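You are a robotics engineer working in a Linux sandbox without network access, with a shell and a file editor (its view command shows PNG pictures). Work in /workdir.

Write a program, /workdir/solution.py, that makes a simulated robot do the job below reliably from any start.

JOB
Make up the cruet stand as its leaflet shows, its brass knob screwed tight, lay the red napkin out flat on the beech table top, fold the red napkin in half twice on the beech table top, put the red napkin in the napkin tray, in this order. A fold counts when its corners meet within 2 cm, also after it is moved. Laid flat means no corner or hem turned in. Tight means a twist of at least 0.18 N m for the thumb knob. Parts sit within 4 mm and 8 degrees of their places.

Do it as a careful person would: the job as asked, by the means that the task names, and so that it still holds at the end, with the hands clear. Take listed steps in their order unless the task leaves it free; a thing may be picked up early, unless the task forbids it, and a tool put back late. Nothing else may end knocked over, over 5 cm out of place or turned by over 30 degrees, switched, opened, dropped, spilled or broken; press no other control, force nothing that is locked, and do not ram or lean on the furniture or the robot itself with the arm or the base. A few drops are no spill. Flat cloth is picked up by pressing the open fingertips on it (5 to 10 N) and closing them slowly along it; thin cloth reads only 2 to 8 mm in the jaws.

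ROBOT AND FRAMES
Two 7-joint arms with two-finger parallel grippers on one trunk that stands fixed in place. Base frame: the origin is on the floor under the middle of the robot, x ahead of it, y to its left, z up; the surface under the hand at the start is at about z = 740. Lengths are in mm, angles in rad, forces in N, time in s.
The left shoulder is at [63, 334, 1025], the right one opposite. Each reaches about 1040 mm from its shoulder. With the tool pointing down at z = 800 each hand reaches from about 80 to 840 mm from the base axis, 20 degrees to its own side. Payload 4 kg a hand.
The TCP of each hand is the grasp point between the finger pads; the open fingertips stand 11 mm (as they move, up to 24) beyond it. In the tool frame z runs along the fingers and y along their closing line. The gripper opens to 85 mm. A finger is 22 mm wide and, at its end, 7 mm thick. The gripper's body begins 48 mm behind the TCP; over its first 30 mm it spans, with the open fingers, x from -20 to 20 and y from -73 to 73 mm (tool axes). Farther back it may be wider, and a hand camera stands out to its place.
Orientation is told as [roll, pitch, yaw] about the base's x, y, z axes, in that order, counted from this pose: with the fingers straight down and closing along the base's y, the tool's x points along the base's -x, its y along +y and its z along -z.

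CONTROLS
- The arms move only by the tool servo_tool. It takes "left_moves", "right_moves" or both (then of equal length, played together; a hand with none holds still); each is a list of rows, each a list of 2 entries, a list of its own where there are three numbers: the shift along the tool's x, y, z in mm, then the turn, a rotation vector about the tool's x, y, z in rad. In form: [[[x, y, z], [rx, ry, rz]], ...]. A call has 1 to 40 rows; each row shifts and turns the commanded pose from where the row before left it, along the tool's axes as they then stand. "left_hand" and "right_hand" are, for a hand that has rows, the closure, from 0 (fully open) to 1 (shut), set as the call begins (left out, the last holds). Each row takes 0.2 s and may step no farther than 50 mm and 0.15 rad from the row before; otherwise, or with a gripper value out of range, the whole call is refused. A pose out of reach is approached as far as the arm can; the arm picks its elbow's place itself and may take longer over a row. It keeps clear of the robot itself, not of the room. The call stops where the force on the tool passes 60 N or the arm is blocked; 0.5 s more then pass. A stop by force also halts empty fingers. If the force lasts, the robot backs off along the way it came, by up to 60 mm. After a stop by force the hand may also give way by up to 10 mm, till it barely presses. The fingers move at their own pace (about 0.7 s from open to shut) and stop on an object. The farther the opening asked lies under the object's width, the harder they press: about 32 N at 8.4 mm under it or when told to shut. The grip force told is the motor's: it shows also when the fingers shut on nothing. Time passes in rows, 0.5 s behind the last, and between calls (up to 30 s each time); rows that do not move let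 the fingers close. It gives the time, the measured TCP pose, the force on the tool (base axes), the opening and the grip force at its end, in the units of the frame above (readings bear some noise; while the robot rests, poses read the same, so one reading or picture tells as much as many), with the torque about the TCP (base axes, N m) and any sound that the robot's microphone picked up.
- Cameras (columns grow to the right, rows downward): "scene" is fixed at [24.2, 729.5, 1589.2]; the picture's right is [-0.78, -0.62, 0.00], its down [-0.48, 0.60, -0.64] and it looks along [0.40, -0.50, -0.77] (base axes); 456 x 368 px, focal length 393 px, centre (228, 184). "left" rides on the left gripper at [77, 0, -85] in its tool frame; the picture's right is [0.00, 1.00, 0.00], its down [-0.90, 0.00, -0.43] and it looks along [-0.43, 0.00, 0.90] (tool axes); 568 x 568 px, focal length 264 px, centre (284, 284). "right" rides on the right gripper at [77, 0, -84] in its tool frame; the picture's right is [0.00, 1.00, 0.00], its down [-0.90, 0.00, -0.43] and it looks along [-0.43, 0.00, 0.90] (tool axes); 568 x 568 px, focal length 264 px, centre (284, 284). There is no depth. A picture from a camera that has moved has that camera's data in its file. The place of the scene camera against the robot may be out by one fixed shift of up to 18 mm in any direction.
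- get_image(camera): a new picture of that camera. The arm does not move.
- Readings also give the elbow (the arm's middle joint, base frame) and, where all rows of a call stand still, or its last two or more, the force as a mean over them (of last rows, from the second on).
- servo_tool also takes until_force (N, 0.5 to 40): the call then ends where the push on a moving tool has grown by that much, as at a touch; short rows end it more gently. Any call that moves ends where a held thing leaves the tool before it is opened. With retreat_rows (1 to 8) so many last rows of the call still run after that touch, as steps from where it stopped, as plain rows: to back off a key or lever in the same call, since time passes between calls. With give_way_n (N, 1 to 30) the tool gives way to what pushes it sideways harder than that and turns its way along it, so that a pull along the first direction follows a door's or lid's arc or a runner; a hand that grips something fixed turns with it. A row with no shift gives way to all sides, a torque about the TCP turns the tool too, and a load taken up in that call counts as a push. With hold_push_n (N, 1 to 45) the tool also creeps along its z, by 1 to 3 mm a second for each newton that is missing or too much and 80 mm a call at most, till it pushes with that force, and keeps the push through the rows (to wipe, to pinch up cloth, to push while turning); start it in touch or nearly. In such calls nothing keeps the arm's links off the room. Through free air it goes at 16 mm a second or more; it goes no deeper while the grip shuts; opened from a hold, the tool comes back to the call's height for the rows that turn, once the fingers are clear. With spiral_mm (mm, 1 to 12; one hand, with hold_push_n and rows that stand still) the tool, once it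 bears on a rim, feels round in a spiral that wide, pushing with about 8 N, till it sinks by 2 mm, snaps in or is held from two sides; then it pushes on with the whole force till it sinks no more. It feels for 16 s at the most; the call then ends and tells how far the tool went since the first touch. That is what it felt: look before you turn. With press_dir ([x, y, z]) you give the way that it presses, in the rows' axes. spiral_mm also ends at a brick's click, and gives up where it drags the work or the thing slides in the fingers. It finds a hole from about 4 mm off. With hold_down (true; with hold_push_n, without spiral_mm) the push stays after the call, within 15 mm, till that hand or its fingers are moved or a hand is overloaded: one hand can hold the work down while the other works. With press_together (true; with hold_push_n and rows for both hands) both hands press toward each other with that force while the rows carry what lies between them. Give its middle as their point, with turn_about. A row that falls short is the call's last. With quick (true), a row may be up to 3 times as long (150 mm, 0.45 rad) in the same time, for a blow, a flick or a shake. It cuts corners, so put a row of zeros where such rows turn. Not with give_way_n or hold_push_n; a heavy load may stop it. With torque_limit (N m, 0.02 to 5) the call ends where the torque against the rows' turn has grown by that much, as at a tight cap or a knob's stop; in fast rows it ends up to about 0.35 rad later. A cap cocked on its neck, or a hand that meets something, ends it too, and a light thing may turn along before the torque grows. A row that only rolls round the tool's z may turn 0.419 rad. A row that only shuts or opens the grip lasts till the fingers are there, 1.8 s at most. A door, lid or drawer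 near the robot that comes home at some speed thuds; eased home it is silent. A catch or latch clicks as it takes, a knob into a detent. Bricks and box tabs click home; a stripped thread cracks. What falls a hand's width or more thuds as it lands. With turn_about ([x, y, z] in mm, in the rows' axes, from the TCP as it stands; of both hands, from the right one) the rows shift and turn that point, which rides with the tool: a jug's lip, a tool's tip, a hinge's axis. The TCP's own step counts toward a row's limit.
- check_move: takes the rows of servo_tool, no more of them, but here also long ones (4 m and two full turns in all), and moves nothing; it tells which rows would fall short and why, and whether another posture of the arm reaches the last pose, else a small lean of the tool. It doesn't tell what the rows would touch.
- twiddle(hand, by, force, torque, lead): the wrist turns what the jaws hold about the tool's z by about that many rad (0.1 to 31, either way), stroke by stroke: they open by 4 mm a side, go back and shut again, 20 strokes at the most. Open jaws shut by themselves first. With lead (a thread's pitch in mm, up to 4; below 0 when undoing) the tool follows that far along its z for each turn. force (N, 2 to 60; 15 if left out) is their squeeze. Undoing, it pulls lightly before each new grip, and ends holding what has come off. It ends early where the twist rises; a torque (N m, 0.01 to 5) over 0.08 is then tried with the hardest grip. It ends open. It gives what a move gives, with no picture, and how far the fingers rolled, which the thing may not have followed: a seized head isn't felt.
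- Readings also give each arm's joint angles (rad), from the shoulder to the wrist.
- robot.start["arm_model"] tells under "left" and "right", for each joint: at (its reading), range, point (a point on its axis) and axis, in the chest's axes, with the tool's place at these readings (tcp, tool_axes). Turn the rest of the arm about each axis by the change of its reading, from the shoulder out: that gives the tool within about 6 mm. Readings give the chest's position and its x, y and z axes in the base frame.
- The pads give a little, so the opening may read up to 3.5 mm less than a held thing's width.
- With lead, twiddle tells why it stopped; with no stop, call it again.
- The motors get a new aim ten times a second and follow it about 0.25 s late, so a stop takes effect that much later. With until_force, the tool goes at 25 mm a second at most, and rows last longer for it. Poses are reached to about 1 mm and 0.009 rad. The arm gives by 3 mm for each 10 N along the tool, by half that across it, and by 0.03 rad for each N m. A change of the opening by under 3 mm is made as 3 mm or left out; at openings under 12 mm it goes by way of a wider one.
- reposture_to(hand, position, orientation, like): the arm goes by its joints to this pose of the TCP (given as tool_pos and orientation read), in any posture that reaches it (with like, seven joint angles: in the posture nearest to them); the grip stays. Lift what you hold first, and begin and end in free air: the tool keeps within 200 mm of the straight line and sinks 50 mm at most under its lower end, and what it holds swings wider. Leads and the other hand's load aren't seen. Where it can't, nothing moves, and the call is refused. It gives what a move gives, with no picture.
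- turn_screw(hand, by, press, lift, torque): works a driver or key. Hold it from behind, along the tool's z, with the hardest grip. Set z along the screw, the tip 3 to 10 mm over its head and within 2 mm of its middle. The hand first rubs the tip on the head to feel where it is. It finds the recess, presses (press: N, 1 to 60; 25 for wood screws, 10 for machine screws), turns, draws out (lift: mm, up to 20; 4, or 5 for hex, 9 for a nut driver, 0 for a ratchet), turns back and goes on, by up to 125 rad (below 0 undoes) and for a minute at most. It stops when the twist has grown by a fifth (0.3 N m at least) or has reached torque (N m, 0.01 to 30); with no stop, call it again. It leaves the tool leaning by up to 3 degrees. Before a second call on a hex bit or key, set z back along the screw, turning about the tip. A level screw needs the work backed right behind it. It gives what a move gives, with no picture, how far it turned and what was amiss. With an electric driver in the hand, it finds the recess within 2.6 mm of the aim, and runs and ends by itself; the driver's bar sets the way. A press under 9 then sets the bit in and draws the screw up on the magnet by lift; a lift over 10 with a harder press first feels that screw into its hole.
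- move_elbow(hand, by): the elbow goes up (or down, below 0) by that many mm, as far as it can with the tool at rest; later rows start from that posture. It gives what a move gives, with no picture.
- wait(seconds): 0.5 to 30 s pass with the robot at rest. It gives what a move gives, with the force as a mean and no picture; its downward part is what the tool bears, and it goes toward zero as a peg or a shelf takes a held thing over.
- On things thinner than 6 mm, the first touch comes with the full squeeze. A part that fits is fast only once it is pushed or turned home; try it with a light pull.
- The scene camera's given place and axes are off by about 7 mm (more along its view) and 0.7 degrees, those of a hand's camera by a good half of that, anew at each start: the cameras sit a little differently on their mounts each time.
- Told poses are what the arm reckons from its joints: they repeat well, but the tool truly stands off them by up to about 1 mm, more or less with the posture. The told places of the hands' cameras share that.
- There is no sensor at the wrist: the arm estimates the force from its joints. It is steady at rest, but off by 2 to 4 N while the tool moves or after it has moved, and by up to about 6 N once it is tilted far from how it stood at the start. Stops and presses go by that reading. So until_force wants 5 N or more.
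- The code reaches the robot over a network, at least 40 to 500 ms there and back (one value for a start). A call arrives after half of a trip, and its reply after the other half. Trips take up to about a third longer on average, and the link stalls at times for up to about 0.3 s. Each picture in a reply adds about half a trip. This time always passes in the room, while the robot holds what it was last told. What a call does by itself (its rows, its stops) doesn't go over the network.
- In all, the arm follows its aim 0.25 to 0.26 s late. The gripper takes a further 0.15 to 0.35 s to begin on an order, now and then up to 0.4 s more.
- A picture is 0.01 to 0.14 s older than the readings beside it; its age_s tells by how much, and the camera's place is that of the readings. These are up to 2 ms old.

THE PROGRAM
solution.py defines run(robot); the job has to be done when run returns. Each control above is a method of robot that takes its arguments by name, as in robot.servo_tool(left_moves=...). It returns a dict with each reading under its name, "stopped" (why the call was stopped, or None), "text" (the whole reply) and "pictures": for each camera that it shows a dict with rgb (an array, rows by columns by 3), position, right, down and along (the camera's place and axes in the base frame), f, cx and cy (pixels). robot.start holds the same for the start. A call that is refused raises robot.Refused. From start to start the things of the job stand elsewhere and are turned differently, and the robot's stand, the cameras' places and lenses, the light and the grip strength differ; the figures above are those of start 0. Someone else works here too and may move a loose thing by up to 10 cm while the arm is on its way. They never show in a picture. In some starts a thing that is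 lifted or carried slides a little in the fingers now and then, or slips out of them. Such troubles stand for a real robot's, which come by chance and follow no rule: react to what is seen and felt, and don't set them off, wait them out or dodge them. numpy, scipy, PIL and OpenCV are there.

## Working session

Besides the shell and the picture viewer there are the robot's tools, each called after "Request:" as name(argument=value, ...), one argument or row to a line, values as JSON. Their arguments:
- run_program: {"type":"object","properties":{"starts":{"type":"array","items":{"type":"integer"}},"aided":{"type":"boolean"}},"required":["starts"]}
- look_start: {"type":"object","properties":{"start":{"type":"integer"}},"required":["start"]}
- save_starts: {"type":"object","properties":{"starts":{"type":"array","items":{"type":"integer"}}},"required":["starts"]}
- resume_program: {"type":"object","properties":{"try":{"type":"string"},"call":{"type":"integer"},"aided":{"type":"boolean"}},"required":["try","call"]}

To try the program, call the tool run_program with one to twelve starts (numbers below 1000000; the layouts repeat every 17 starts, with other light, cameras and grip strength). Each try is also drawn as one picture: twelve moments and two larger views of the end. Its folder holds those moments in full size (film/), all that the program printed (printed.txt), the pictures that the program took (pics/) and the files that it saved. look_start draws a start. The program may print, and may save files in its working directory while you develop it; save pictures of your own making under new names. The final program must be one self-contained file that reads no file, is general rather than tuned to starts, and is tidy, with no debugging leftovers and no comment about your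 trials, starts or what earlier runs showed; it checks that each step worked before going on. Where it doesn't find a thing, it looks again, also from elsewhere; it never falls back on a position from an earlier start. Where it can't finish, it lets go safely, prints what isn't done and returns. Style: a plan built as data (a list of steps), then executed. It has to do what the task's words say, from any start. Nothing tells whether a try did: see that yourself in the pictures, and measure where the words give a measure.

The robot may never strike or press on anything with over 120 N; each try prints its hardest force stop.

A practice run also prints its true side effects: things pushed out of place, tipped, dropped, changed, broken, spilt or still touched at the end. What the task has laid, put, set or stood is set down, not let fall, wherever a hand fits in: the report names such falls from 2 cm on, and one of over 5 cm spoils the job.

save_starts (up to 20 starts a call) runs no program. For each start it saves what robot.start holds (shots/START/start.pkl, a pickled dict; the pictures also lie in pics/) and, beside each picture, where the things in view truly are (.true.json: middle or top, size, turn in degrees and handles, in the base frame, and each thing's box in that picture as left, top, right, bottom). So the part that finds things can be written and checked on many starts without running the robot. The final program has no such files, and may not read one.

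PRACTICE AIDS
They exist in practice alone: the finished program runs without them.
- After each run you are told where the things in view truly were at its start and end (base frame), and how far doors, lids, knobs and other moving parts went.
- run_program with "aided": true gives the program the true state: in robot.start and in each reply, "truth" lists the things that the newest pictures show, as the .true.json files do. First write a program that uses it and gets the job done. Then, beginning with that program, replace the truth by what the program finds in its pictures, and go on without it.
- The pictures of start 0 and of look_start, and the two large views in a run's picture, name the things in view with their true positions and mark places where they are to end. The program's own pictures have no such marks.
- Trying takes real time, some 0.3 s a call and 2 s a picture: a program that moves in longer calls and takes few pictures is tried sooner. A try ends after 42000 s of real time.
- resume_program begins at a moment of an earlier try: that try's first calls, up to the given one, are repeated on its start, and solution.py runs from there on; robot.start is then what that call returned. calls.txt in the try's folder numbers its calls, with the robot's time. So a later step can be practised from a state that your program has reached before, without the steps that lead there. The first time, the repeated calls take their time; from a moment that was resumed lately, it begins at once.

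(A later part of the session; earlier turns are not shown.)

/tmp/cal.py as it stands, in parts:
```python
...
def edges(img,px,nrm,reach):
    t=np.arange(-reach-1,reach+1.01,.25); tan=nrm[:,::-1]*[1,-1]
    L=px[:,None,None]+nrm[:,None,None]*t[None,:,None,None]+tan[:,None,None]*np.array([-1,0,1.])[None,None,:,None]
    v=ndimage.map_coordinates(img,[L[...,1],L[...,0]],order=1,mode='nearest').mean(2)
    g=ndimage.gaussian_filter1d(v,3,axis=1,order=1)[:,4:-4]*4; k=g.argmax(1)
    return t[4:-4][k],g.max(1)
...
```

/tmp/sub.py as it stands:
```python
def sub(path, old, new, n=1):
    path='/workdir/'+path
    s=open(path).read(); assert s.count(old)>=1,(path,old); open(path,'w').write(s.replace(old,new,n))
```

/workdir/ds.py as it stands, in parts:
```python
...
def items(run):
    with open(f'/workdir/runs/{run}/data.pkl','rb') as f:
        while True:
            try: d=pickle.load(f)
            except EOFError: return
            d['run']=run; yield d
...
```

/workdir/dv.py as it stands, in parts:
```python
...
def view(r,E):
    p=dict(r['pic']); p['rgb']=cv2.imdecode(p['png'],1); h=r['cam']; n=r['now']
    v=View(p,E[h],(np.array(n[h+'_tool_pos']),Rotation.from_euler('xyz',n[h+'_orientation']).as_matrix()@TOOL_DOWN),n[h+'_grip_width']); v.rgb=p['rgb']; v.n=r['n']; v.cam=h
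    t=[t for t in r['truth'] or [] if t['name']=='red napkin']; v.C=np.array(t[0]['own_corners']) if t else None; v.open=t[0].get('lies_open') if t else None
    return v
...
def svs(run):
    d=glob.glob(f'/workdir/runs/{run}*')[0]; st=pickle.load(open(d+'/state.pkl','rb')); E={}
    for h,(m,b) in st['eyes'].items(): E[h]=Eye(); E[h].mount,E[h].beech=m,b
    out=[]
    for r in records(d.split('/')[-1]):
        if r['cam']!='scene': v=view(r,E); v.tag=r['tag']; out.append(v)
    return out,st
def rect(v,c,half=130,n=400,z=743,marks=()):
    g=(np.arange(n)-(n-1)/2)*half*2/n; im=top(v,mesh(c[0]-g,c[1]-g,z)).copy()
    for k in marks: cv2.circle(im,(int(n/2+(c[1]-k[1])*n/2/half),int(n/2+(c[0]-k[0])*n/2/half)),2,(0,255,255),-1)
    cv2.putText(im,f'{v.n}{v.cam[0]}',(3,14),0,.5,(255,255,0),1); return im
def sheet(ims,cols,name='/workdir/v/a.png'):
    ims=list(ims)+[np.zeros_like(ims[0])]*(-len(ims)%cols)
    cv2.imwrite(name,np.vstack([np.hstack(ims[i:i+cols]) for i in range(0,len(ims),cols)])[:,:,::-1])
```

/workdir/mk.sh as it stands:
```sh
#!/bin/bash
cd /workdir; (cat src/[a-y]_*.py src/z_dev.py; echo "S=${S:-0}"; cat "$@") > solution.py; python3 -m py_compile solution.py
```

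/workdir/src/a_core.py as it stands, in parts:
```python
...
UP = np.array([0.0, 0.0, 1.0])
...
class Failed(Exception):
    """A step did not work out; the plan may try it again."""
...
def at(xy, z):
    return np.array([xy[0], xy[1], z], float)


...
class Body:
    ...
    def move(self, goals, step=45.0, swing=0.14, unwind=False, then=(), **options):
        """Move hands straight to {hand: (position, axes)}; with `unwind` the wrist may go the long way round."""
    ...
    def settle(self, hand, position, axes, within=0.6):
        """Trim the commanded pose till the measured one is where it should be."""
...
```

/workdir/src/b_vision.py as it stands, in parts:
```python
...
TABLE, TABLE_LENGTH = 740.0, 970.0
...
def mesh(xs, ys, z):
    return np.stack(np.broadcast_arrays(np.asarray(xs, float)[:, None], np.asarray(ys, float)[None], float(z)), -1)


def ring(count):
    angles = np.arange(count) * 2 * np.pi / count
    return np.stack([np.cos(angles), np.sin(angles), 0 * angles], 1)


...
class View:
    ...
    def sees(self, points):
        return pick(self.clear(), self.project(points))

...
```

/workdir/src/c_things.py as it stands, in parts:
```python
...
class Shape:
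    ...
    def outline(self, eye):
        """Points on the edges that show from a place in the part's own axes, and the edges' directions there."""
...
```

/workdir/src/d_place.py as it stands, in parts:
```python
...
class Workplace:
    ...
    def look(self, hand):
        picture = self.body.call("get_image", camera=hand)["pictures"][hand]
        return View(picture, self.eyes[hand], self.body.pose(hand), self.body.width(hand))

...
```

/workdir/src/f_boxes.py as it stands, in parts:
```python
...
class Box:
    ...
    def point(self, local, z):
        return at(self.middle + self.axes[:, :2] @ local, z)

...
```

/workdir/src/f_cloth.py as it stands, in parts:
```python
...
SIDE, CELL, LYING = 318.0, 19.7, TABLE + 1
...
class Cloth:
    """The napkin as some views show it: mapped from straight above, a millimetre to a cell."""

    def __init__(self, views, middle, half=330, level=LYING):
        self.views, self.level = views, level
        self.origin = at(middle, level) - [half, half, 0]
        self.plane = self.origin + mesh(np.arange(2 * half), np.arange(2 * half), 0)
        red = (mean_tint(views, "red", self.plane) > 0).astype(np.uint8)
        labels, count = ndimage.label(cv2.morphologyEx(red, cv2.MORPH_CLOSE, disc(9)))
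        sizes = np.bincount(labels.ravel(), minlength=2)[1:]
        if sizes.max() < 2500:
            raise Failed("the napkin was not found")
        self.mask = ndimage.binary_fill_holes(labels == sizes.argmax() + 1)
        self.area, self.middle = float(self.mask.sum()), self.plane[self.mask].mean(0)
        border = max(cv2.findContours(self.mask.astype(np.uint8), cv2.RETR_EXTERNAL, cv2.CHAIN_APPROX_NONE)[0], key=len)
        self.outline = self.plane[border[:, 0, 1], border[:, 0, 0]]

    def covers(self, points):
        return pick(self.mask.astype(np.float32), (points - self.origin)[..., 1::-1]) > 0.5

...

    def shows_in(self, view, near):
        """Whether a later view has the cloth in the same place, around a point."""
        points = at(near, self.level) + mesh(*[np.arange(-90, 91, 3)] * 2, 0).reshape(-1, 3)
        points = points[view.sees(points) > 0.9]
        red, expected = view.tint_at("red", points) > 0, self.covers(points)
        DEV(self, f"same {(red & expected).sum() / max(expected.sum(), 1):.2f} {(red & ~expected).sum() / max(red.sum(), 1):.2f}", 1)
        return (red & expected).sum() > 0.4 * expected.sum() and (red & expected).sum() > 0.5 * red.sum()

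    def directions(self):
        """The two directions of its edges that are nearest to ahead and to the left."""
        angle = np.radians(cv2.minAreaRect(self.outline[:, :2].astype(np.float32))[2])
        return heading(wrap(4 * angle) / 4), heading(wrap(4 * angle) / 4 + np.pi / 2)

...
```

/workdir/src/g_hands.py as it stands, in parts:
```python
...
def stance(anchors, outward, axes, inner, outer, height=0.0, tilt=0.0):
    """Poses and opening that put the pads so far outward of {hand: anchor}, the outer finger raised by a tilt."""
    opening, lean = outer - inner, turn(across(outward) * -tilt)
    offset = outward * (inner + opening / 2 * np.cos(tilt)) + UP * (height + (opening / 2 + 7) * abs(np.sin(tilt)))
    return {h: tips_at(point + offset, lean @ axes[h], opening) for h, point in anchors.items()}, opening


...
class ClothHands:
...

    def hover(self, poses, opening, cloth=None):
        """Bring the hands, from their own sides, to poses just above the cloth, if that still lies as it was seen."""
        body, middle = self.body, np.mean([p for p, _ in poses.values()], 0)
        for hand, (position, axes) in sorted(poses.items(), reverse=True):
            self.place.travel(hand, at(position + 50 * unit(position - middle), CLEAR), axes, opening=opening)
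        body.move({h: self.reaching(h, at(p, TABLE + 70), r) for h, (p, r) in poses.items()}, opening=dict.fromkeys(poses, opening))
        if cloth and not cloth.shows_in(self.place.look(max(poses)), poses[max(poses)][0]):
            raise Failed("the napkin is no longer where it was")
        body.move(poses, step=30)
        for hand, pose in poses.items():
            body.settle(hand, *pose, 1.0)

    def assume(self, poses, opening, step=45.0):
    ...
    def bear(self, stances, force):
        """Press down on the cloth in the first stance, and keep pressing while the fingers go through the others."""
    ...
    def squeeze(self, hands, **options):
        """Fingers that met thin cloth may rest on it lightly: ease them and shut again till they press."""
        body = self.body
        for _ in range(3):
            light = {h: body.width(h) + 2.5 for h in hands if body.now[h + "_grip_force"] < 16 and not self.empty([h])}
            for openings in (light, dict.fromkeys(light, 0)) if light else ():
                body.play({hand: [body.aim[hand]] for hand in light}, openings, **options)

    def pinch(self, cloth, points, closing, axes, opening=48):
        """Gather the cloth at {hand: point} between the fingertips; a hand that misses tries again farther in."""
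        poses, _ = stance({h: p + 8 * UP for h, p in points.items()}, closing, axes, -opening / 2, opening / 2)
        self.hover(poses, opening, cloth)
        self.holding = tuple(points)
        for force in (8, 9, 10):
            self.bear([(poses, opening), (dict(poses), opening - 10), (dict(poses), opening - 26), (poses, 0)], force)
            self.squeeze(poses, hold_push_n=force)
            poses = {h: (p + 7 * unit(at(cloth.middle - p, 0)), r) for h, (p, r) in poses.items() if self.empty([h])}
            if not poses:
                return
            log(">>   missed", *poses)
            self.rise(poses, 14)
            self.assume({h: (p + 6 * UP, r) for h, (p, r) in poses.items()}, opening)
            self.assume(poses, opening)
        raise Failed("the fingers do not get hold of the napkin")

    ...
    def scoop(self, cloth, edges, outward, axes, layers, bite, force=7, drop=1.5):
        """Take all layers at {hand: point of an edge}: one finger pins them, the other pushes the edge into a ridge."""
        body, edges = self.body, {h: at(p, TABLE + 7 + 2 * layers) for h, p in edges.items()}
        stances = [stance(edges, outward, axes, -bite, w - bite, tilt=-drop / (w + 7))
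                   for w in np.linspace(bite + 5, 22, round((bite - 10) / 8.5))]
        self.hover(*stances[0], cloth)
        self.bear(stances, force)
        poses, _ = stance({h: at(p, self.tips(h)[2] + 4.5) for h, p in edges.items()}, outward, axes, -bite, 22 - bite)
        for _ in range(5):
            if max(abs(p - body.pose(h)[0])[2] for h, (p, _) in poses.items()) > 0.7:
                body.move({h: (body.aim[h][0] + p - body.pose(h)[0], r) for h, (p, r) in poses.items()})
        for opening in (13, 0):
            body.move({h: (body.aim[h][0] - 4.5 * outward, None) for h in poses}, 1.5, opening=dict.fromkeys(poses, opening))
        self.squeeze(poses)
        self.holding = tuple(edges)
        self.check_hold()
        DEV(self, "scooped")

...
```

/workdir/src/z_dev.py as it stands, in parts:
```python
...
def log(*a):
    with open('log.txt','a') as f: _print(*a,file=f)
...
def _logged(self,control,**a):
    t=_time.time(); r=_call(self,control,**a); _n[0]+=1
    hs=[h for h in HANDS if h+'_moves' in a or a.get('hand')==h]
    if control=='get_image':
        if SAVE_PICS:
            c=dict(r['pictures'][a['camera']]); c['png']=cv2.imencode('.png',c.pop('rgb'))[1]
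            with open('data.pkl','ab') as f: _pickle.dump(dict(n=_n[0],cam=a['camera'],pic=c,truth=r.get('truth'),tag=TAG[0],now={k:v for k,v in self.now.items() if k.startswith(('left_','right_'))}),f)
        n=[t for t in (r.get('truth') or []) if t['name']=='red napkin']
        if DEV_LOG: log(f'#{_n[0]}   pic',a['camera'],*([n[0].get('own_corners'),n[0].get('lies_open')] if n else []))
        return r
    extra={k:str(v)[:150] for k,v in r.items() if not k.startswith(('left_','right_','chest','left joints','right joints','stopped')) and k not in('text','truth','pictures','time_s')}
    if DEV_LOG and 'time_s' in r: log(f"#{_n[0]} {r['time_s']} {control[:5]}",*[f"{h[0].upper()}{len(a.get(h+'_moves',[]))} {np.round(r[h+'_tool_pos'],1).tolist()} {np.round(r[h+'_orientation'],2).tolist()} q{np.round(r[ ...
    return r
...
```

```bash
cd /workdir; cp /tmp/sub.py ./sub.py; python3 - <<'E'
exec(open('/workdir/sub.py').read())
sub('src/z_dev.py',"cv2.imencode('.png',c.pop('rgb'))[1]","cv2.imencode('.jpg',c.pop('rgb'),[cv2.IMWRITE_JPEG_QUALITY,93,cv2.IMWRITE_JPEG_SAMPLING_FACTOR,cv2.IMWRITE_JPEG_SAMPLING_FACTOR_444])[1]")
sub('src/g_hands.py','''        poses, _ = stance({h: p + 8 * UP for h, p in points.items()}, closing, axes, -opening / 2, opening / 2)
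        self.hover(poses, opening, cloth)
        self.holding = tuple(points)
        for force in (8, 9, 10):
            self.bear([(poses, opening), (dict(poses), opening - 10), (dict(poses), opening - 26), (poses, 0)], force)
            self.squeeze(poses, hold_push_n=force)
''','''        poses, _ = stance({h: p + 8 * UP for h, p in points.items()}, closing, axes, -opening / 2, opening / 2)
        shifts = self.hover(poses, opening, cloth)
        poses, self.holding = {h: (p + shifts[h], r) for h, (p, r) in poses.items()}, tuple(points)
        for force in (6.5, 8, 10):
            self.bear([(poses, opening), (poses, 0)], force)
            self.squeeze(poses)
''')
sub('src/g_hands.py','''    def hover(self, poses, opening, cloth=None):
        """Bring the hands, from their own sides, to poses just above the cloth, if that still lies as it was seen."""''','''    def hover(self, poses, opening, cloth):
        """Bring the hands to poses just above the cloth, each shifted to suit a last look; tells these shifts."""''')
sub('src/g_hands.py','''        if cloth and not cloth.shows_in(self.place.look(max(poses)), poses[max(poses)][0]):
            raise Failed("the napkin is no longer where it was")
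        body.move(poses, step=30)
        for hand, pose in poses.items():
            body.settle(hand, *pose, 1.0)
''','''        shifts = {hand: cloth.shift_in(self.place.look(hand), position) for hand, (position, _) in poses.items()}
        log(">>   shifts", *(s[:2].round().tolist() for s in shifts.values()))
        poses = {h: (p + shifts[h], r) for h, (p, r) in poses.items()}
        body.move(poses, step=30)
        for hand, pose in poses.items():
            body.settle(hand, *pose, 1.0)
        return shifts
''')
sub('src/g_hands.py','''        body, edges = self.body, {h: at(p, TABLE + 7 + 2 * layers) for h, p in edges.items()}
        stances = [stance(edges, outward, axes, -bite, w - bite, tilt=-drop / (w + 7))
                   for w in np.linspace(bite + 5, 22, round((bite - 10) / 8.5))]
        self.hover(*stances[0], cloth)
        self.bear(stances, force)
''','''        body, edges = self.body, {h: at(p, TABLE + 7 + 2 * layers) for h, p in edges.items()}

        def pinning(opening):
            return stance(edges, outward, axes, -bite, opening - bite, tilt=-drop / (opening + 7))

        for hand, shift in self.hover(*pinning(bite + 5), cloth).items():
            edges[hand] += shift
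        self.bear([pinning(opening) for opening in np.linspace(bite + 5, 22, round((bite - 10) / 8.5))], force)
''')
s=open('src/f_cloth.py').read()
a=s.index('    def shows_in'); b=s.index('    def directions')
s=s[:a]+'''    def shift_in(self, view, near):
        """How far off a later, closer view has the cloth around a point."""
        points = at(near, self.level) + mesh(*[np.arange(-70, 71, 2)] * 2, 0).reshape(-1, 3)
        points = points[np.all([view.sees(points + 7 * way) > 0.9 for way in ring(4)], 0)]
        seen = Cloth([view], near, 110, self.level, 600).covers(points)
        shifts = mesh(*[np.arange(-9, 10)] * 2, 0).reshape(-1, 3)
        misses = [np.mean(seen != self.covers(points - shift)) + 0.0012 * np.linalg.norm(shift) for shift in shifts]
        if min(misses) > 0.5 * seen.mean():
            raise Failed("the napkin is no longer where it was")
        return shifts[np.argmin(misses)]

'''+s[b:]
s=s.replace("def __init__(self, views, middle, half=330, level=LYING):","def __init__(self, views, middle, half=330, level=LYING, least=2500):").replace("if sizes.max() < 2500:","if sizes.max() < least:")
open('src/f_cloth.py','w').write(s)
E
cat > /tmp/s1.py <<'E'
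exec(open('/workdir/dv.py').read())
import time
def DEV(*a): pass
V,st=svs('142')
for v in V: print(v.n,v.cam,v.tool[0].round(),v.opening,v.tag)
E
python3 /tmp/s1.py
```

```text
4 right [ 420. -350. 1060.] 85.3 
6 right [ 419.  -49. 1060.] 85.3 
8 right [ 600.  -50. 1060.] 85.3 
10 right [ 600. -350. 1061.] 85.3 
13 right [ 480.   75. 1040.] 85.3 
17 right [625. -42. 836.] 48.4 
41 left [384. 204. 899.] 2.0 
42 right [384. -54. 900.] 0.9 
45 left [489. 239. 836.] 2.0 
46 right [492. -18. 837.] 0.9 
64 right [ 479.   76. 1039.] 85.3 
69 right [421. -16. 833.] 52.5 
89 left [548.   0. 872.] 2.3 
90 right [451. -15. 869.] 2.3 
92 left [545.  72. 832.] 2.3 
93 right [448.  63. 830.] 2.3 
112 right [ 481.   74. 1039.] 85.3 
126 right [ 480.   75. 1039.] 85.3 
128 right [ 408. -269. 1040.] 85.3 
131 right [494.  20. 833.] 71.3 
161 right [ 415. -276. 1001.] 84.7 
173 right [ 414. -275. 1000.] 84.1 
```

```bash
cd /workdir; cat > /tmp/s1.py <<'E'
exec(open('/workdir/dv.py').read())
import time
def DEV(*a): pass
V,st=svs('142'); V={v.n:v for v in V}; ims=[]
for a,b in ((13,17),(64,69),(126,131)):
    cl=Cloth([V[a]],st['spot'],480); t=time.time(); near=V[b].tool[0]+V[b].tool[1][:,2]*20
    s=cl.shift_in(V[b],near); print(a,b,s,time.time()-t)
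    for v in (V[a],V[b]): ims.append(rect(v,near,90,360,741,marks=list(cl.outline[::8])))
sheet(ims,2)
E
python3 /tmp/s1.py
```

```text
13 17 [-2. -1.  0.] 0.12630414962768555
64 69 [3. 0. 0.] 0.13762474060058594
126 131 [0. 0. 0.] 0.14728093147277832
```

View /workdir/v/a.png

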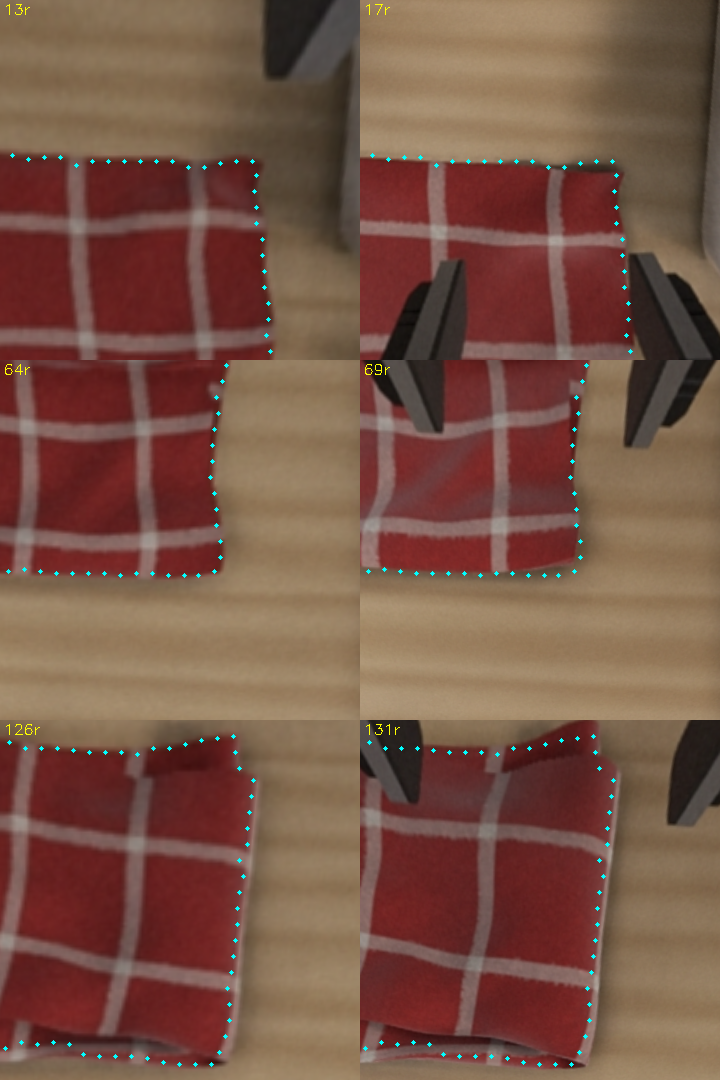

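```bash
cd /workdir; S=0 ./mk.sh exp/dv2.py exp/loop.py
```

```text
(no output)
```

Request:
run_program(
  starts=[68,69,70,71,72,73,74,75,76,77,78,79],
  aided=true,
)

```text
start 68: the program ran to its end; ended at 1557 s after 859 calls; force stops 0; side effects: tt napkin is still touched; picture: runs/143_start68/film.png
truly, at the start (base frame, mm): cruet stand middle [625.0, 358.0, 803.0], turned -108.0 degrees; handle post middle [487.0, 543.0, 796.0], turned -90.0 degrees; salt shaker middle [344.0, 370.0, 778.0], turned -42.0 degrees; pepper shaker middle [376.0, 288.0, 778.0], turned 62.0 degrees; sesame oil cruet middle [481.0, 378.0, 784.0], turned -110.0 degrees; rice vinegar cruet middle [376.0, 443.0, 784.0], turned -11.0 degrees; thumb knob middle [441.0, 585.0, 751.0], turned -153.0 degrees; red napkin middle [765.0, -213.0, 770.0], its own corners [[749.0, -84.0, 759.0], [663.0, -251.0, 756.0], [801.0, -341.0, 757.0], [862.0, -172.0, 757.0]], 32% lying open; beech table top top [648.0, 100.0, 740.0], turned -90.0 degrees; napkin tray top [458.0, -220.0, 745.0], turned -90.0 degrees; napkin tray middle [458.0, -220.0, 754.0], turned -90.0 degrees; peg board middle [457.0, 543.0, 755.0], turned -90.0 degrees; leaflet middle [848.0, 332.0, 873.0], turned -89.0 degrees; linen basket middle [764.0, -214.0, 758.0], turned -111.0 degrees
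truly, at the end (base frame, mm): cruet stand middle [630.0, 496.0, 803.0], turned -109.0 degrees; handle post middle [630.0, 496.0, 810.0], turned -76.0 degrees; salt shaker middle [605.0, 545.0, 790.0], turned -103.0 degrees; pepper shaker middle [580.0, 470.0, 790.0], turned 84.0 degrees; sesame oil cruet middle [679.0, 520.0, 796.0], turned 99.0 degrees; rice vinegar cruet middle [655.0, 446.0, 796.0], turned 116.0 degrees; thumb knob middle [630.0, 496.0, 865.0], turned -151.0 degrees; red napkin middle [499.0, 80.0, 1031.0], its own corners [[535.0, -83.0, 891.0], [448.0, 4.0, 1084.0], [480.0, 260.0, 1088.0], [471.0, -13.0, 1058.0]], 22% lying open; beech table top top [648.0, 100.0, 740.0], turned -90.0 degrees; napkin tray top [458.0, -220.0, 745.0], turned -90.0 degrees; napkin tray middle [458.0, -220.0, 754.0], turned -90.0 degrees
All steps are done.

start 69: the program ran to its end; ended at 1639 s after 811 calls; force stops 0; side effects: tt napkin is still touched; picture: runs/143_start69/film.png
truly, at the start (base frame, mm): cruet stand middle [659.0, 187.0, 803.0], turned -142.0 degrees; handle post middle [492.0, 449.0, 796.0], turned -94.0 degrees; salt shaker middle [414.0, 209.0, 778.0], turned 176.0 degrees; pepper shaker middle [530.0, 344.0, 778.0], turned -1.0 degrees; sesame oil cruet middle [402.0, 363.0, 784.0], turned -102.0 degrees; rice vinegar cruet middle [408.0, 119.0, 784.0], turned 19.0 degrees; thumb knob middle [589.0, 456.0, 751.0], turned 152.0 degrees; red napkin middle [741.0, -240.0, 770.0], its own corners [[677.0, -126.0, 759.0], [661.0, -313.0, 756.0], [822.0, -345.0, 757.0], [815.0, -165.0, 757.0]], 33% lying open; beech table top top [698.0, 50.0, 740.0], turned -90.0 degrees; napkin tray top [508.0, -270.0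, 745.0], turned -90.0 degrees; napkin tray middle [508.0, -270.0, 754.0], turned -90.0 degrees; peg board middle [462.0, 451.0, 755.0], turned -94.0 degrees; linen basket middle [740.0, -241.0, 758.0], turned -89.0 degrees
truly, at the end (base frame, mm): cruet stand middle [661.0, 445.0, 803.0], turned -142.0 degrees; handle post middle [660.0, 445.0, 810.0], turned -98.0 degrees; salt shaker middle [668.0, 500.0, 790.0], turned 71.0 degrees; pepper shaker middle [605.0, 452.0, 790.0], turned -11.0 degrees; sesame oil cruet middle [716.0, 438.0, 796.0], turned 79.0 degrees; rice vinegar cruet middle [654.0, 390.0, 796.0], turned 101.0 degrees; thumb knob middle [661.0, 445.0, 865.0], turned 121.0 degrees; red napkin middle [468.0, 88.0, 745.0], its own corners [[543.0, -69.0, 743.0], [539.0, -24.0, 743.0], [534.0, 195.0, 743.0], [540.0, 236.0, 741.0]], 48% lying open; beech table top top [698.0, 50.0, 740.0], turned -90.0 degrees; napkin tray middle [508.0, -270.0, 754.0], turned -90.0 degrees; peg board middle [462.0, 451.0, 755.0], turned -94.0 degrees; linen basket middle [739.0, -241.0, 758.0], turned -88.0 degrees; leaflet middle [898.0, 199.0, 873.0], turned -91.0 degrees
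All steps are done.
Trouble with 'flat': the right hand cannot reach [ 656.  -37. 1104.]

start 70: the program ran to its end; ended at 1849 s after 940 calls; force stops 0; side effects: tt napkin is still touched; picture: runs/143_start70/film.png
truly, at the start (base frame, mm): cruet stand middle [568.0, 281.0, 803.0], turned -31.0 degrees; handle post middle [463.0, 506.0, 796.0], turned -82.0 degrees; salt shaker middle [351.0, 174.0, 778.0], turned -4.0 degrees; pepper shaker middle [368.0, 572.0, 778.0], turned -167.0 degrees; sesame oil cruet middle [409.0, 251.0, 784.0], turned 179.0 degrees; rice vinegar cruet middle [576.0, 489.0, 784.0], turned 133.0 degrees; thumb knob middle [425.0, 579.0, 751.0], turned -160.0 degrees; red napkin middle [774.0, -151.0, 770.0], its own corners [[703.0, -42.0, 759.0], [700.0, -229.0, 756.0], [863.0, -250.0, 757.0], [843.0, -71.0, 757.0]], 32% lying open; beech table top top [648.0, 100.0, 740.0], turned -90.0 degrees; napkin tray top [458.0, -220.0, 745.0], turned -90.0 degrees; napkin tray middle [458.0, -220.0, 754.0], turned -90.0 degrees; linen basket middle [773.0, -152.0, 758.0], turned -85.0 degrees; brass thumb nut middle [483.0, 881.0, 748.0], turned -90.0 degrees; peg board middle [434.0, 502.0, 755.0], turned -82.0 degrees; brass thumb nut middle [483.0, 939.0, 748.0], turned -90.0 degrees; clamp bar middle [542.0, 965.0, 746.0], turned -90.0 degrees
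truly, at the end (base frame, mm): cruet stand middle [601.0, 496.0, 803.0], turned -31.0 degrees; handle post middle [600.0, 496.0, 810.0], turned -92.0 degrees; salt shaker middle [548.0, 482.0, 790.0], turned 22.0 degrees; pepper shaker middle [614.0, 442.0, 790.0], turned -63.0 degrees; sesame oil cruet middle [587.0, 550.0, 796.0], turned 97.0 degrees; rice vinegar cruet middle [655.0, 510.0, 796.0], turned -36.0 degrees; thumb knob middle [601.0, 496.0, 865.0], turned -176.0 degrees; red napkin middle [418.0, 108.0, 860.0], its own corners [[457.0, 304.0, 902.0], [482.0, 52.0, 840.0], [418.0, -36.0, 883.0], [365.0, 115.0, 741.0]], 24% lying open; beech table top top [648.0, 100.0, 740.0], turned -90.0 degrees; napkin tray top [458.0, -220.0, 745.0], turned -90.0 degrees; peg board middle [433.0, 502.0, 755.0], turned -82.0 degrees; napkin tray middle [458.0, -220.0, 754.0], turned -90.0 degrees; linen basket middle [771.0, -151.0, 758.0], turned -84.0 degrees; leaflet middle [861.0, 324.0, 873.0], turned -87.0 degrees
Trouble with 'put the salt shaker in its well': stopped in row 10 (left hand): the held thing left the tool; the commanded pose is now the measured one
Trouble with 'put the salt shaker in its well': stopped in row 3 (left hand): the held thing left the tool; the commanded pose is now the measured one
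All steps are done.
Trouble with 'flat': the napkin is not in the left hand
Trouble with 'fold1': the fingers took too much of the corners

start 71: the program ran to its end; ended at 1678 s after 886 calls; force stops 0; side effects: tt napkin is still touched; picture: runs/143_start71/film.png
truly, at the start (base frame, mm): cruet stand middle [580.0, 233.0, 803.0], turned 65.0 degrees; handle post middle [446.0, 401.0, 796.0], turned -91.0 degrees; salt shaker middle [618.0, 411.0, 778.0], turned 162.0 degrees; pepper shaker middle [351.0, 205.0, 778.0], turned 147.0 degrees; sesame oil cruet middle [357.0, 575.0, 784.0], turned 18.0 degrees; rice vinegar cruet middle [540.0, 532.0, 784.0], turned 27.0 degrees; thumb knob middle [414.0, 284.0, 751.0], turned 123.0 degrees; red napkin middle [733.0, -199.0, 770.0], its own corners [[739.0, -69.0, 759.0], [627.0, -219.0, 756.0], [747.0, -331.0, 757.0], [835.0, -175.0, 757.0]], 32% lying open; beech table top top [598.0, 100.0, 740.0], turned -90.0 degrees; napkin tray top [408.0, -220.0, 745.0], turned -90.0 degrees; peg board middle [416.0, 402.0, 755.0], turned -91.0 degrees; napkin tray middle [408.0, -220.0, 754.0], turned -90.0 degrees; leaflet middle [807.0, 312.0, 873.0], turned -86.0 degrees; linen basket middle [732.0, -199.0, 758.0], turned -121.0 degrees
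truly, at the end (base frame, mm): cruet stand middle [586.0, 496.0, 803.0], turned 64.0 degrees; handle post middle [586.0, 496.0, 810.0], turned -77.0 degrees; salt shaker middle [604.0, 443.0, 790.0], turned -86.0 degrees; pepper shaker middle [639.0, 514.0, 790.0], turned -14.0 degrees; sesame oil cruet middle [533.0, 478.0, 796.0], turned 66.0 degrees; rice vinegar cruet middle [568.0, 548.0, 796.0], turned -45.0 degrees; thumb knob middle [586.0, 496.0, 865.0], turned 118.0 degrees; red napkin middle [515.0, 140.0, 742.0], its own corners [[667.0, -39.0, 742.0], [360.0, -7.0, 741.0], [367.0, 302.0, 748.0], [664.0, 267.0, 741.0]], 98% lying open; beech table top top [598.0, 100.0, 740.0], turned -90.0 degrees; peg board middle [416.0, 402.0, 755.0], turned -91.0 degrees; napkin tray middle [414.0, -255.0, 754.0], turned -85.0 degrees; linen basket middle [728.0, -201.0, 758.0], turned -121.0 degrees; leaflet middle [807.0, 312.0, 873.0], turned -86.0 degrees
All steps are done.
Trouble with 'flat': the fingers do not get hold of the napkin

start 72: the program ran to its end; ended at 1638 s after 891 calls; force stops 0; side effects: tt napkin is still touched; picture: runs/143_start72/film.png
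truly, at the start (base frame, mm): cruet stand middle [565.0, 253.0, 803.0], turned -69.0 degrees; handle post middle [419.0, 491.0, 796.0], turned -93.0 degrees; salt shaker middle [400.0, 207.0, 778.0], turned 45.0 degrees; pepper shaker middle [279.0, 488.0, 778.0], turned 118.0 degrees; sesame oil cruet middle [468.0, 397.0, 784.0], turned -160.0 degrees; rice vinegar cruet middle [373.0, 306.0, 784.0], turned 91.0 degrees; thumb knob middle [346.0, 537.0, 756.0], turned 165.0 degrees; red napkin middle [661.0, -243.0, 770.0], its own corners [[610.0, -124.0, 759.0], [573.0, -307.0, 756.0], [730.0, -357.0, 757.0], [742.0, -178.0, 757.0]], 32% lying open; beech table top top [598.0, 50.0, 740.0], turned -90.0 degrees; napkin tray top [408.0, -270.0, 745.0], turned -90.0 degrees; peg board middle [389.0, 492.0, 755.0], turned -93.0 degrees; napkin tray middle [408.0, -270.0, 754.0], turned -90.0 degrees; leaflet middle [800.0, 292.0, 873.0], turned -86.0 degrees; linen basket middle [659.0, -244.0, 758.0], turned -95.0 degrees
truly, at the end (base frame, mm): cruet stand middle [567.0, 444.0, 803.0], turned -69.0 degrees; handle post middle [566.0, 445.0, 810.0], turned -69.0 degrees; salt shaker middle [515.0, 466.0, 790.0], turned 31.0 degrees; pepper shaker middle [544.0, 393.0, 790.0], turned -159.0 degrees; sesame oil cruet middle [588.0, 496.0, 796.0], turned 88.0 degrees; rice vinegar cruet middle [617.0, 421.0, 796.0], turned -119.0 degrees; thumb knob middle [567.0, 444.0, 865.0], turned 163.0 degrees; red napkin middle [348.0, 95.0, 747.0], its own corners [[349.0, -91.0, 741.0], [491.0, 46.0, 742.0], [328.0, 289.0, 740.0], [428.0, 139.0, 744.0]], 48% lying open; beech table top top [598.0, 50.0, 740.0], turned -90.0 degrees; napkin tray middle [408.0,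 -270.0, 754.0], turned -90.0 degrees; peg board middle [389.0, 492.0, 755.0], turned -93.0 degrees; linen basket middle [658.0, -246.0, 758.0], turned -94.0 degrees
All steps are done.
Trouble with 'flat': the napkin is not in the left hand

start 73: the program ran to its end; ended at 1634 s after 791 calls; force stops 0; side effects: tt napkin is still touched; picture: runs/143_start73/film.png
truly, at the start (base frame, mm): cruet stand middle [660.0, 368.0, 803.0], turned 120.0 degrees; handle post middle [409.0, 408.0, 796.0], turned -94.0 degrees; salt shaker middle [703.0, 171.0, 778.0], turned -126.0 degrees; pepper shaker middle [574.0, 91.0, 778.0], turned 171.0 degrees; sesame oil cruet middle [377.0, 173.0, 784.0], turned -54.0 degrees; rice vinegar cruet middle [369.0, 282.0, 784.0], turned -117.0 degrees; thumb knob middle [306.0, 410.0, 751.0], turned -31.0 degrees; red napkin middle [753.0, -267.0, 770.0], its own corners [[737.0, -138.0, 759.0], [651.0, -304.0, 756.0], [788.0, -395.0, 757.0], [850.0, -227.0, 757.0]], 32% lying open; beech table top top [648.0, 0.0, 740.0], turned -90.0 degrees; napkin tray top [458.0, -320.0, 745.0], turned -90.0 degrees; napkin tray middle [458.0, -320.0, 754.0], turned -90.0 degrees; peg board middle [379.0, 410.0, 755.0], turned -94.0 degrees; linen basket middle [752.0, -267.0, 758.0], turned -111.0 degrees; brass thumb nut middle [483.0, 781.0, 748.0], turned -90.0 degrees
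truly, at the end (base frame, mm): cruet stand middle [662.0, 394.0, 803.0], turned 121.0 degrees; handle post middle [661.0, 395.0, 810.0], turned -98.0 degrees; salt shaker middle [716.0, 381.0, 790.0], turned 39.0 degrees; pepper shaker middle [675.0, 447.0, 790.0], turned 67.0 degrees; sesame oil cruet middle [648.0, 340.0, 796.0], turned 14.0 degrees; rice vinegar cruet middle [608.0, 407.0, 796.0], turned -109.0 degrees; thumb knob middle [662.0, 394.0, 865.0], turned -45.0 degrees; red napkin middle [466.0, 81.0, 744.0], its own corners [[619.0, -18.0, 741.0], [346.0, -15.0, 740.0], [309.0, 221.0, 746.0], [563.0, 176.0, 741.0]], 82% lying open; beech table top top [648.0, 0.0, 740.0], turned -90.0 degrees; peg board middle [379.0, 410.0, 755.0], turned -94.0 degrees; napkin tray middle [458.0, -320.0, 754.0], turned -90.0 degrees
All steps are done.
Trouble with 'flat': the napkin is not in the left hand

start 74: the program ran to its end; ended at 1658 s after 857 calls; force stops 0; side effects: tt napkin is still touched; picture: runs/143_start74/film.png
truly, at the start (base frame, mm): cruet stand middle [614.0, 238.0, 803.0], turned -89.0 degrees; handle post middle [415.0, 352.0, 796.0], turned -95.0 degrees; salt shaker middle [335.0, 126.0, 778.0], turned -148.0 degrees; pepper shaker middle [453.0, 258.0, 778.0], turned 80.0 degrees; sesame oil cruet middle [471.0, 168.0, 784.0], turned 32.0 degrees; rice vinegar cruet middle [530.0, 38.0, 784.0], turned -152.0 degrees; thumb knob middle [401.0, 398.0, 751.0], turned -5.0 degrees; red napkin middle [812.0, -315.0, 770.0], its own corners [[823.0, -186.0, 759.0], [705.0, -331.0, 756.0], [821.0, -448.0, 757.0], [915.0, -295.0, 757.0]], 32% lying open; beech table top top [648.0, -50.0, 740.0],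 turned -90.0 degrees; napkin tray top [458.0, -370.0, 745.0], turned -90.0 degrees; napkin tray middle [458.0, -370.0, 754.0], turned -90.0 degrees; peg board middle [385.0, 355.0, 755.0], turned -95.0 degrees
truly, at the end (base frame, mm): cruet stand middle [612.0, 344.0, 803.0], turned -89.0 degrees; handle post middle [612.0, 344.0, 810.0], turned -90.0 degrees; salt shaker middle [573.0, 383.0, 790.0], turned 129.0 degrees; pepper shaker middle [573.0, 304.0, 790.0], turned 125.0 degrees; sesame oil cruet middle [651.0, 384.0, 796.0], turned -103.0 degrees; rice vinegar cruet middle [651.0, 305.0, 796.0], turned -16.0 degrees; thumb knob middle [612.0, 344.0, 865.0], turned 67.0 degrees; red napkin middle [554.0, 26.0, 757.0], its own corners [[399.0, 148.0, 785.0], [410.0, -92.0, 789.0], [677.0, -127.0, 741.0], [689.0, 163.0, 741.0]], 84% lying open; beech table top top [648.0, -50.0, 740.0], turned -90.0 degrees; peg board middle [385.0, 355.0, 755.0], turned -95.0 degrees; napkin tray middle [458.0, -370.0, 754.0], turned -90.0 degrees; leaflet middle [868.0, 214.0, 873.0], turned -89.0 degrees
All steps are done.
Trouble with 'fold1': the fingers took too much of the corners

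start 75: the program ran to its end; ended at 1775 s after 790 calls; force stops 0; side effects: tt napkin is still touched; picture: runs/143_start75/film.png
truly, at the start (base frame, mm): cruet stand middle [691.0, 426.0, 803.0], turned -15.0 degrees; handle post middle [480.0, 469.0, 796.0], turned -109.0 degrees; salt shaker middle [400.0, 250.0, 778.0], turned -143.0 degrees; pepper shaker middle [570.0, 485.0, 778.0], turned -13.0 degrees; sesame oil cruet middle [482.0, 147.0, 784.0], turned 74.0 degrees; rice vinegar cruet middle [404.0, 376.0, 784.0], turned 89.0 degrees; thumb knob middle [642.0, 244.0, 751.0], turned -66.0 degrees; red napkin middle [789.0, -300.0, 770.0], its own corners [[721.0, -189.0, 759.0], [712.0, -376.0, 756.0], [874.0, -402.0, 757.0], [860.0, -223.0, 757.0]], 32% lying open; napkin tray top [508.0, -270.0, 745.0], turned -90.0 degrees; napkin tray middle [508.0, -270.0, 754.0], turned -90.0 degrees; peg board middle [451.0, 479.0, 755.0], turned -109.0 degrees
truly, at the end (base frame, mm): cruet stand middle [690.0, 425.0, 803.0], turned -15.0 degrees; handle post middle [690.0, 425.0, 810.0], turned -100.0 degrees; salt shaker middle [642.0, 397.0, 790.0], turned -86.0 degrees; pepper shaker middle [718.0, 376.0, 790.0], turned 107.0 degrees; sesame oil cruet middle [663.0, 472.0, 796.0], turned 22.0 degrees; rice vinegar cruet middle [739.0, 453.0, 796.0], turned -52.0 degrees; thumb knob middle [690.0, 425.0, 865.0], turned -45.0 degrees; red napkin middle [550.0, 73.0, 968.0], its own corners [[577.0, -53.0, 784.0], [565.0, 187.0, 880.0], [497.0, 178.0, 1089.0], [544.0, -54.0, 1093.0]], 16% lying open; beech table top top [698.0, 50.0, 740.0], turned -90.0 degrees; napkin tray top [508.0, -270.0, 745.0], turned -90.0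 degrees; napkin tray middle [508.0, -270.0, 754.0], turned -90.0 degrees
Trouble with 'put the salt shaker in its well': the salt shaker has turned in the fingers
All steps are done.

start 76: the program ran to its end; ended at 1791 s after 767 calls; force stops 0; side effects: tt napkin is still touched; picture: runs/143_start76/film.png
truly, at the start (base frame, mm): cruet stand middle [722.0, 333.0, 803.0], turned 86.0 degrees; handle post middle [576.0, 414.0, 796.0], turned -94.0 degrees; salt shaker middle [560.0, 324.0, 778.0], turned 139.0 degrees; pepper shaker middle [465.0, 137.0, 778.0], turned -166.0 degrees; sesame oil cruet middle [462.0, 338.0, 784.0], turned 166.0 degrees; rice vinegar cruet middle [605.0, 94.0, 784.0], turned 30.0 degrees; thumb knob middle [544.0, 172.0, 751.0], turned 118.0 degrees; red napkin middle [842.0, -280.0, 770.0], its own corners [[729.0, -217.0, 759.0], [812.0, -384.0, 756.0], [966.0, -328.0, 757.0], [867.0, -178.0, 757.0]], 32% lying open; beech table top top [748.0, 0.0, 740.0], turned -90.0 degrees; napkin tray top [558.0, -320.0, 745.0], turned -90.0 degrees; peg board middle [546.0, 416.0, 755.0], turned -94.0 degrees; napkin tray middle [558.0, -320.0, 754.0], turned -90.0 degrees
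truly, at the end (base frame, mm): cruet stand middle [725.0, 395.0, 803.0], turned 91.0 degrees; handle post middle [724.0, 395.0, 810.0], turned -85.0 degrees; salt shaker middle [765.0, 357.0, 790.0], turned -73.0 degrees; pepper shaker middle [762.0, 435.0, 790.0], turned 57.0 degrees; sesame oil cruet middle [687.0, 354.0, 796.0], turned -128.0 degrees; rice vinegar cruet middle [684.0, 433.0, 796.0], turned -16.0 degrees; thumb knob middle [725.0, 395.0, 865.0], turned 137.0 degrees; red napkin middle [471.0, 82.0, 740.0], its own corners [[450.0, 57.0, 742.0], [484.0, -126.0, 742.0], [659.0, 129.0, 741.0], [414.0, 254.0, 741.0]], 74% lying open; beech table top top [748.0, 0.0, 740.0], turned -90.0 degrees; napkin tray middle [558.0, -320.0, 754.0], turned -90.0 degrees; peg board middle [546.0, 416.0, 755.0], turned -94.0 degrees; leaflet middle [972.0, 216.0, 873.0], turned -92.0 degrees; linen basket middle [841.0, -282.0, 758.0], turned -57.0 degrees
All steps are done.
Trouble with 'flat': the napkin is not in the right hand
Trouble with 'flat': stopped in row 10 (left hand): the arm was blocked (arm near the other arm); the commanded pose is now the measured one

start 77: the program ran to its end; ended at 1767 s after 863 calls; force stops 0; side effects: tt napkin is still touched; picture: runs/143_start77/film.png
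truly, at the start (base frame, mm): cruet stand middle [713.0, 286.0, 803.0], turned -107.0 degrees; handle post middle [474.0, 369.0, 796.0], turned -90.0 degrees; salt shaker middle [661.0, 56.0, 778.0], turned -145.0 degrees; pepper shaker middle [393.0, 155.0, 778.0], turned 102.0 degrees; sesame oil cruet middle [511.0, 15.0, 784.0], turned -92.0 degrees; rice vinegar cruet middle [544.0, 281.0, 784.0], turned -110.0 degrees; thumb knob middle [389.0, 411.0, 756.0], turned -48.0 degrees; red napkin middle [860.0, -357.0, 770.0], its own corners [[746.0, -296.0, 759.0], [832.0, -462.0, 756.0], [985.0, -403.0, 757.0], [883.0, -255.0, 757.0]], 32% lying open; beech table top top [698.0, -50.0, 740.0], turned -90.0 degrees; napkin tray top [508.0, -370.0, 745.0], turned -90.0 degrees; napkin tray middle [508.0, -370.0, 754.0], turned -90.0 degrees; peg board middle [444.0, 369.0, 755.0], turned -90.0 degrees
truly, at the end (base frame, mm): cruet stand middle [713.0, 345.0, 803.0], turned -107.0 degrees; handle post middle [713.0, 345.0, 810.0], turned -90.0 degrees; salt shaker middle [688.0, 393.0, 790.0], turned 154.0 degrees; pepper shaker middle [664.0, 319.0, 790.0], turned 132.0 degrees; sesame oil cruet middle [762.0, 371.0, 796.0], turned 118.0 degrees; rice vinegar cruet middle [739.0, 296.0, 796.0], turned 2.0 degrees; thumb knob middle [713.0, 345.0, 865.0], turned -48.0 degrees; red napkin middle [493.0, 37.0, 769.0], its own corners [[472.0, -151.0, 741.0], [584.0, 67.0, 741.0], [481.0, 195.0, 785.0], [517.0, -31.0, 749.0]], 45% lying open; beech table top top [698.0, -50.0, 740.0], turned -90.0 degrees; napkin tray top [508.0, -370.0, 745.0], turned -90.0 degrees; peg board middle [444.0, 369.0, 755.0], turned -90.0 degrees; napkin tray middle [508.0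, -370.0, 754.0], turned -90.0 degrees; leaflet middle [928.0, 187.0, 873.0], turned -88.0 degrees
All steps are done.
Trouble with 'flat': the napkin is not in the right hand
Trouble with 'flat': the napkin would not lie flat

start 78: the program ran to its end; ended at 1194 s after 554 calls; force stops 0; side effects: none; picture: runs/143_start78/film.png
truly, at the start (base frame, mm): cruet stand middle [633.0, 317.0, 803.0], turned -4.0 degrees; handle post middle [464.0, 329.0, 796.0], turned -92.0 degrees; salt shaker middle [339.0, 191.0, 778.0], turned -53.0 degrees; pepper shaker middle [556.0, 151.0, 778.0], turned -170.0 degrees; sesame oil cruet middle [529.0, 69.0, 784.0], turned -12.0 degrees; rice vinegar cruet middle [448.0, 1.0, 784.0], turned 9.0 degrees; thumb knob middle [353.0, 390.0, 751.0], turned -68.0 degrees; red napkin middle [722.0, -320.0, 770.0], its own corners [[682.0, -197.0, 759.0], [629.0, -376.0, 756.0], [782.0, -439.0, 757.0], [809.0, -262.0, 757.0]], 32% lying open; beech table top top [648.0, -50.0, 740.0], turned -90.0 degrees; napkin tray top [458.0, -370.0, 745.0], turned -90.0 degrees; peg board middle [434.0, 330.0, 755.0], turned -92.0 degrees; napkin tray middle [458.0, -370.0, 754.0], turned -90.0 degrees; leaflet middle [869.0, 173.0, 873.0], turned -87.0 degrees
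truly, at the end (base frame, mm): cruet stand middle [681.0, 303.0, 803.0], turned -1.0 degrees; handle post middle [682.0, 303.0, 810.0], turned -91.0 degrees; salt shaker middle [339.0, 191.0, 778.0], turned -53.0 degrees; pepper shaker middle [556.0, 151.0, 778.0], turned -170.0 degrees; sesame oil cruet middle [529.0, 69.0, 784.0], turned -12.0 degrees; rice vinegar cruet middle [448.0, 1.0, 784.0], turned 9.0 degrees; thumb knob middle [551.0, 360.0, 754.0], turned -156.0 degrees; red napkin middle [722.0, -320.0, 770.0], its own corners [[682.0, -197.0, 759.0], [629.0, -376.0, 756.0], [782.0, -439.0, 757.0], [809.0, -262.0, 757.0]], 32% lying open; beech table top top [648.0, -50.0, 740.0], turned -90.0 degrees; napkin tray top [458.0, -370.0, 745.0], turned -90.0 degrees; peg board middle [434.0, 330.0, 755.0], turned -92.0 degrees; napkin tray middle [458.0, -370.0, 754.0], turned -90.0 degrees; leaflet middle [869.0, 173.0, 873.0], turned -87.0 degrees; splash collar middle [423.0, -665.0, 753.0], turned -90.0 degrees
Trouble with 'start the knob on the thread': the thumb knob would not stand upright
Trouble with 'start the knob on the thread': the thumb knob would not stand upright
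Trouble with 'start the knob on the thread': the thumb knob would not stand upright
Not done: start the knob on the thread; screw the knob down; bring the wells within reach; put the rice vinegar cruet in its well; put the sesame oil cruet in its well; put the pepper shaker in its well; put the salt shaker in its well; make room on the beech top; make sure the knob is tight; check the cruet stand; find the tray and the basket

start 79: the program ran to its end; ended at 1542 s after 804 calls; force stops 0; side effects: none; picture: runs/143_start79/film.png
truly, at the start (base frame, mm): cruet stand middle [611.0, 259.0, 803.0], turned -75.0 degrees; handle post middle [358.0, 446.0, 796.0], turned -90.0 degrees; salt shaker middle [397.0, 312.0, 778.0], turned -30.0 degrees; pepper shaker middle [563.0, 85.0, 778.0], turned 154.0 degrees; sesame oil cruet middle [321.0, 279.0, 784.0], turned -99.0 degrees; rice vinegar cruet middle [333.0, 134.0, 784.0], turned 38.0 degrees; thumb knob middle [450.0, 394.0, 751.0], turned -83.0 degrees; red napkin middle [721.0, -228.0, 770.0], its own corners [[686.0, -103.0, 759.0], [626.0, -280.0, 756.0], [775.0, -350.0, 757.0], [810.0, -174.0, 757.0]], 32% lying open; beech table top top [598.0, 0.0, 740.0], turned -90.0 degrees; napkin tray top [408.0, -320.0, 745.0], turned -90.0 degrees; napkin tray middle [408.0, -320.0, 754.0], turned -90.0 degrees; linen basket middle [719.0, -229.0, 758.0], turned -102.0 degrees; peg board middle [328.0, 446.0, 755.0], turned -90.0 degrees; leaflet middle [827.0, 230.0, 873.0], turned -90.0 degrees
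truly, at the end (base frame, mm): cruet stand middle [611.0, 390.0, 803.0], turned -79.0 degrees; handle post middle [612.0, 390.0, 810.0], turned -102.0 degrees; salt shaker middle [565.0, 420.0, 790.0], turned -39.0 degrees; pepper shaker middle [580.0, 343.0, 790.0], turned -149.0 degrees; sesame oil cruet middle [643.0, 436.0, 796.0], turned 124.0 degrees; rice vinegar cruet middle [658.0, 359.0, 796.0], turned 179.0 degrees; thumb knob middle [611.0, 390.0, 865.0], turned -106.0 degrees; red napkin middle [391.0, 59.0, 749.0], its own corners [[576.0, -14.0, 752.0], [309.0, -45.0, 741.0], [325.0, 257.0, 741.0], [298.0, -9.0, 745.0]], 40% lying open; beech table top top [598.0, 0.0, 740.0], turned -90.0 degrees; napkin tray top [408.0, -320.0, 745.0], turned -90.0 degrees; napkin tray middle [408.0, -320.0, 754.0], turned -90.0 degrees; peg board middle [328.0, 446.0, 755.0], turned -90.0 degrees; linen basket middle [718.0, -229.0, 758.0], turned -102.0 degrees
Trouble with 'start the knob on the thread': the thumb knob is no longer where it was
All steps are done.
Trouble with 'flat': the napkin is not in the right hand
```

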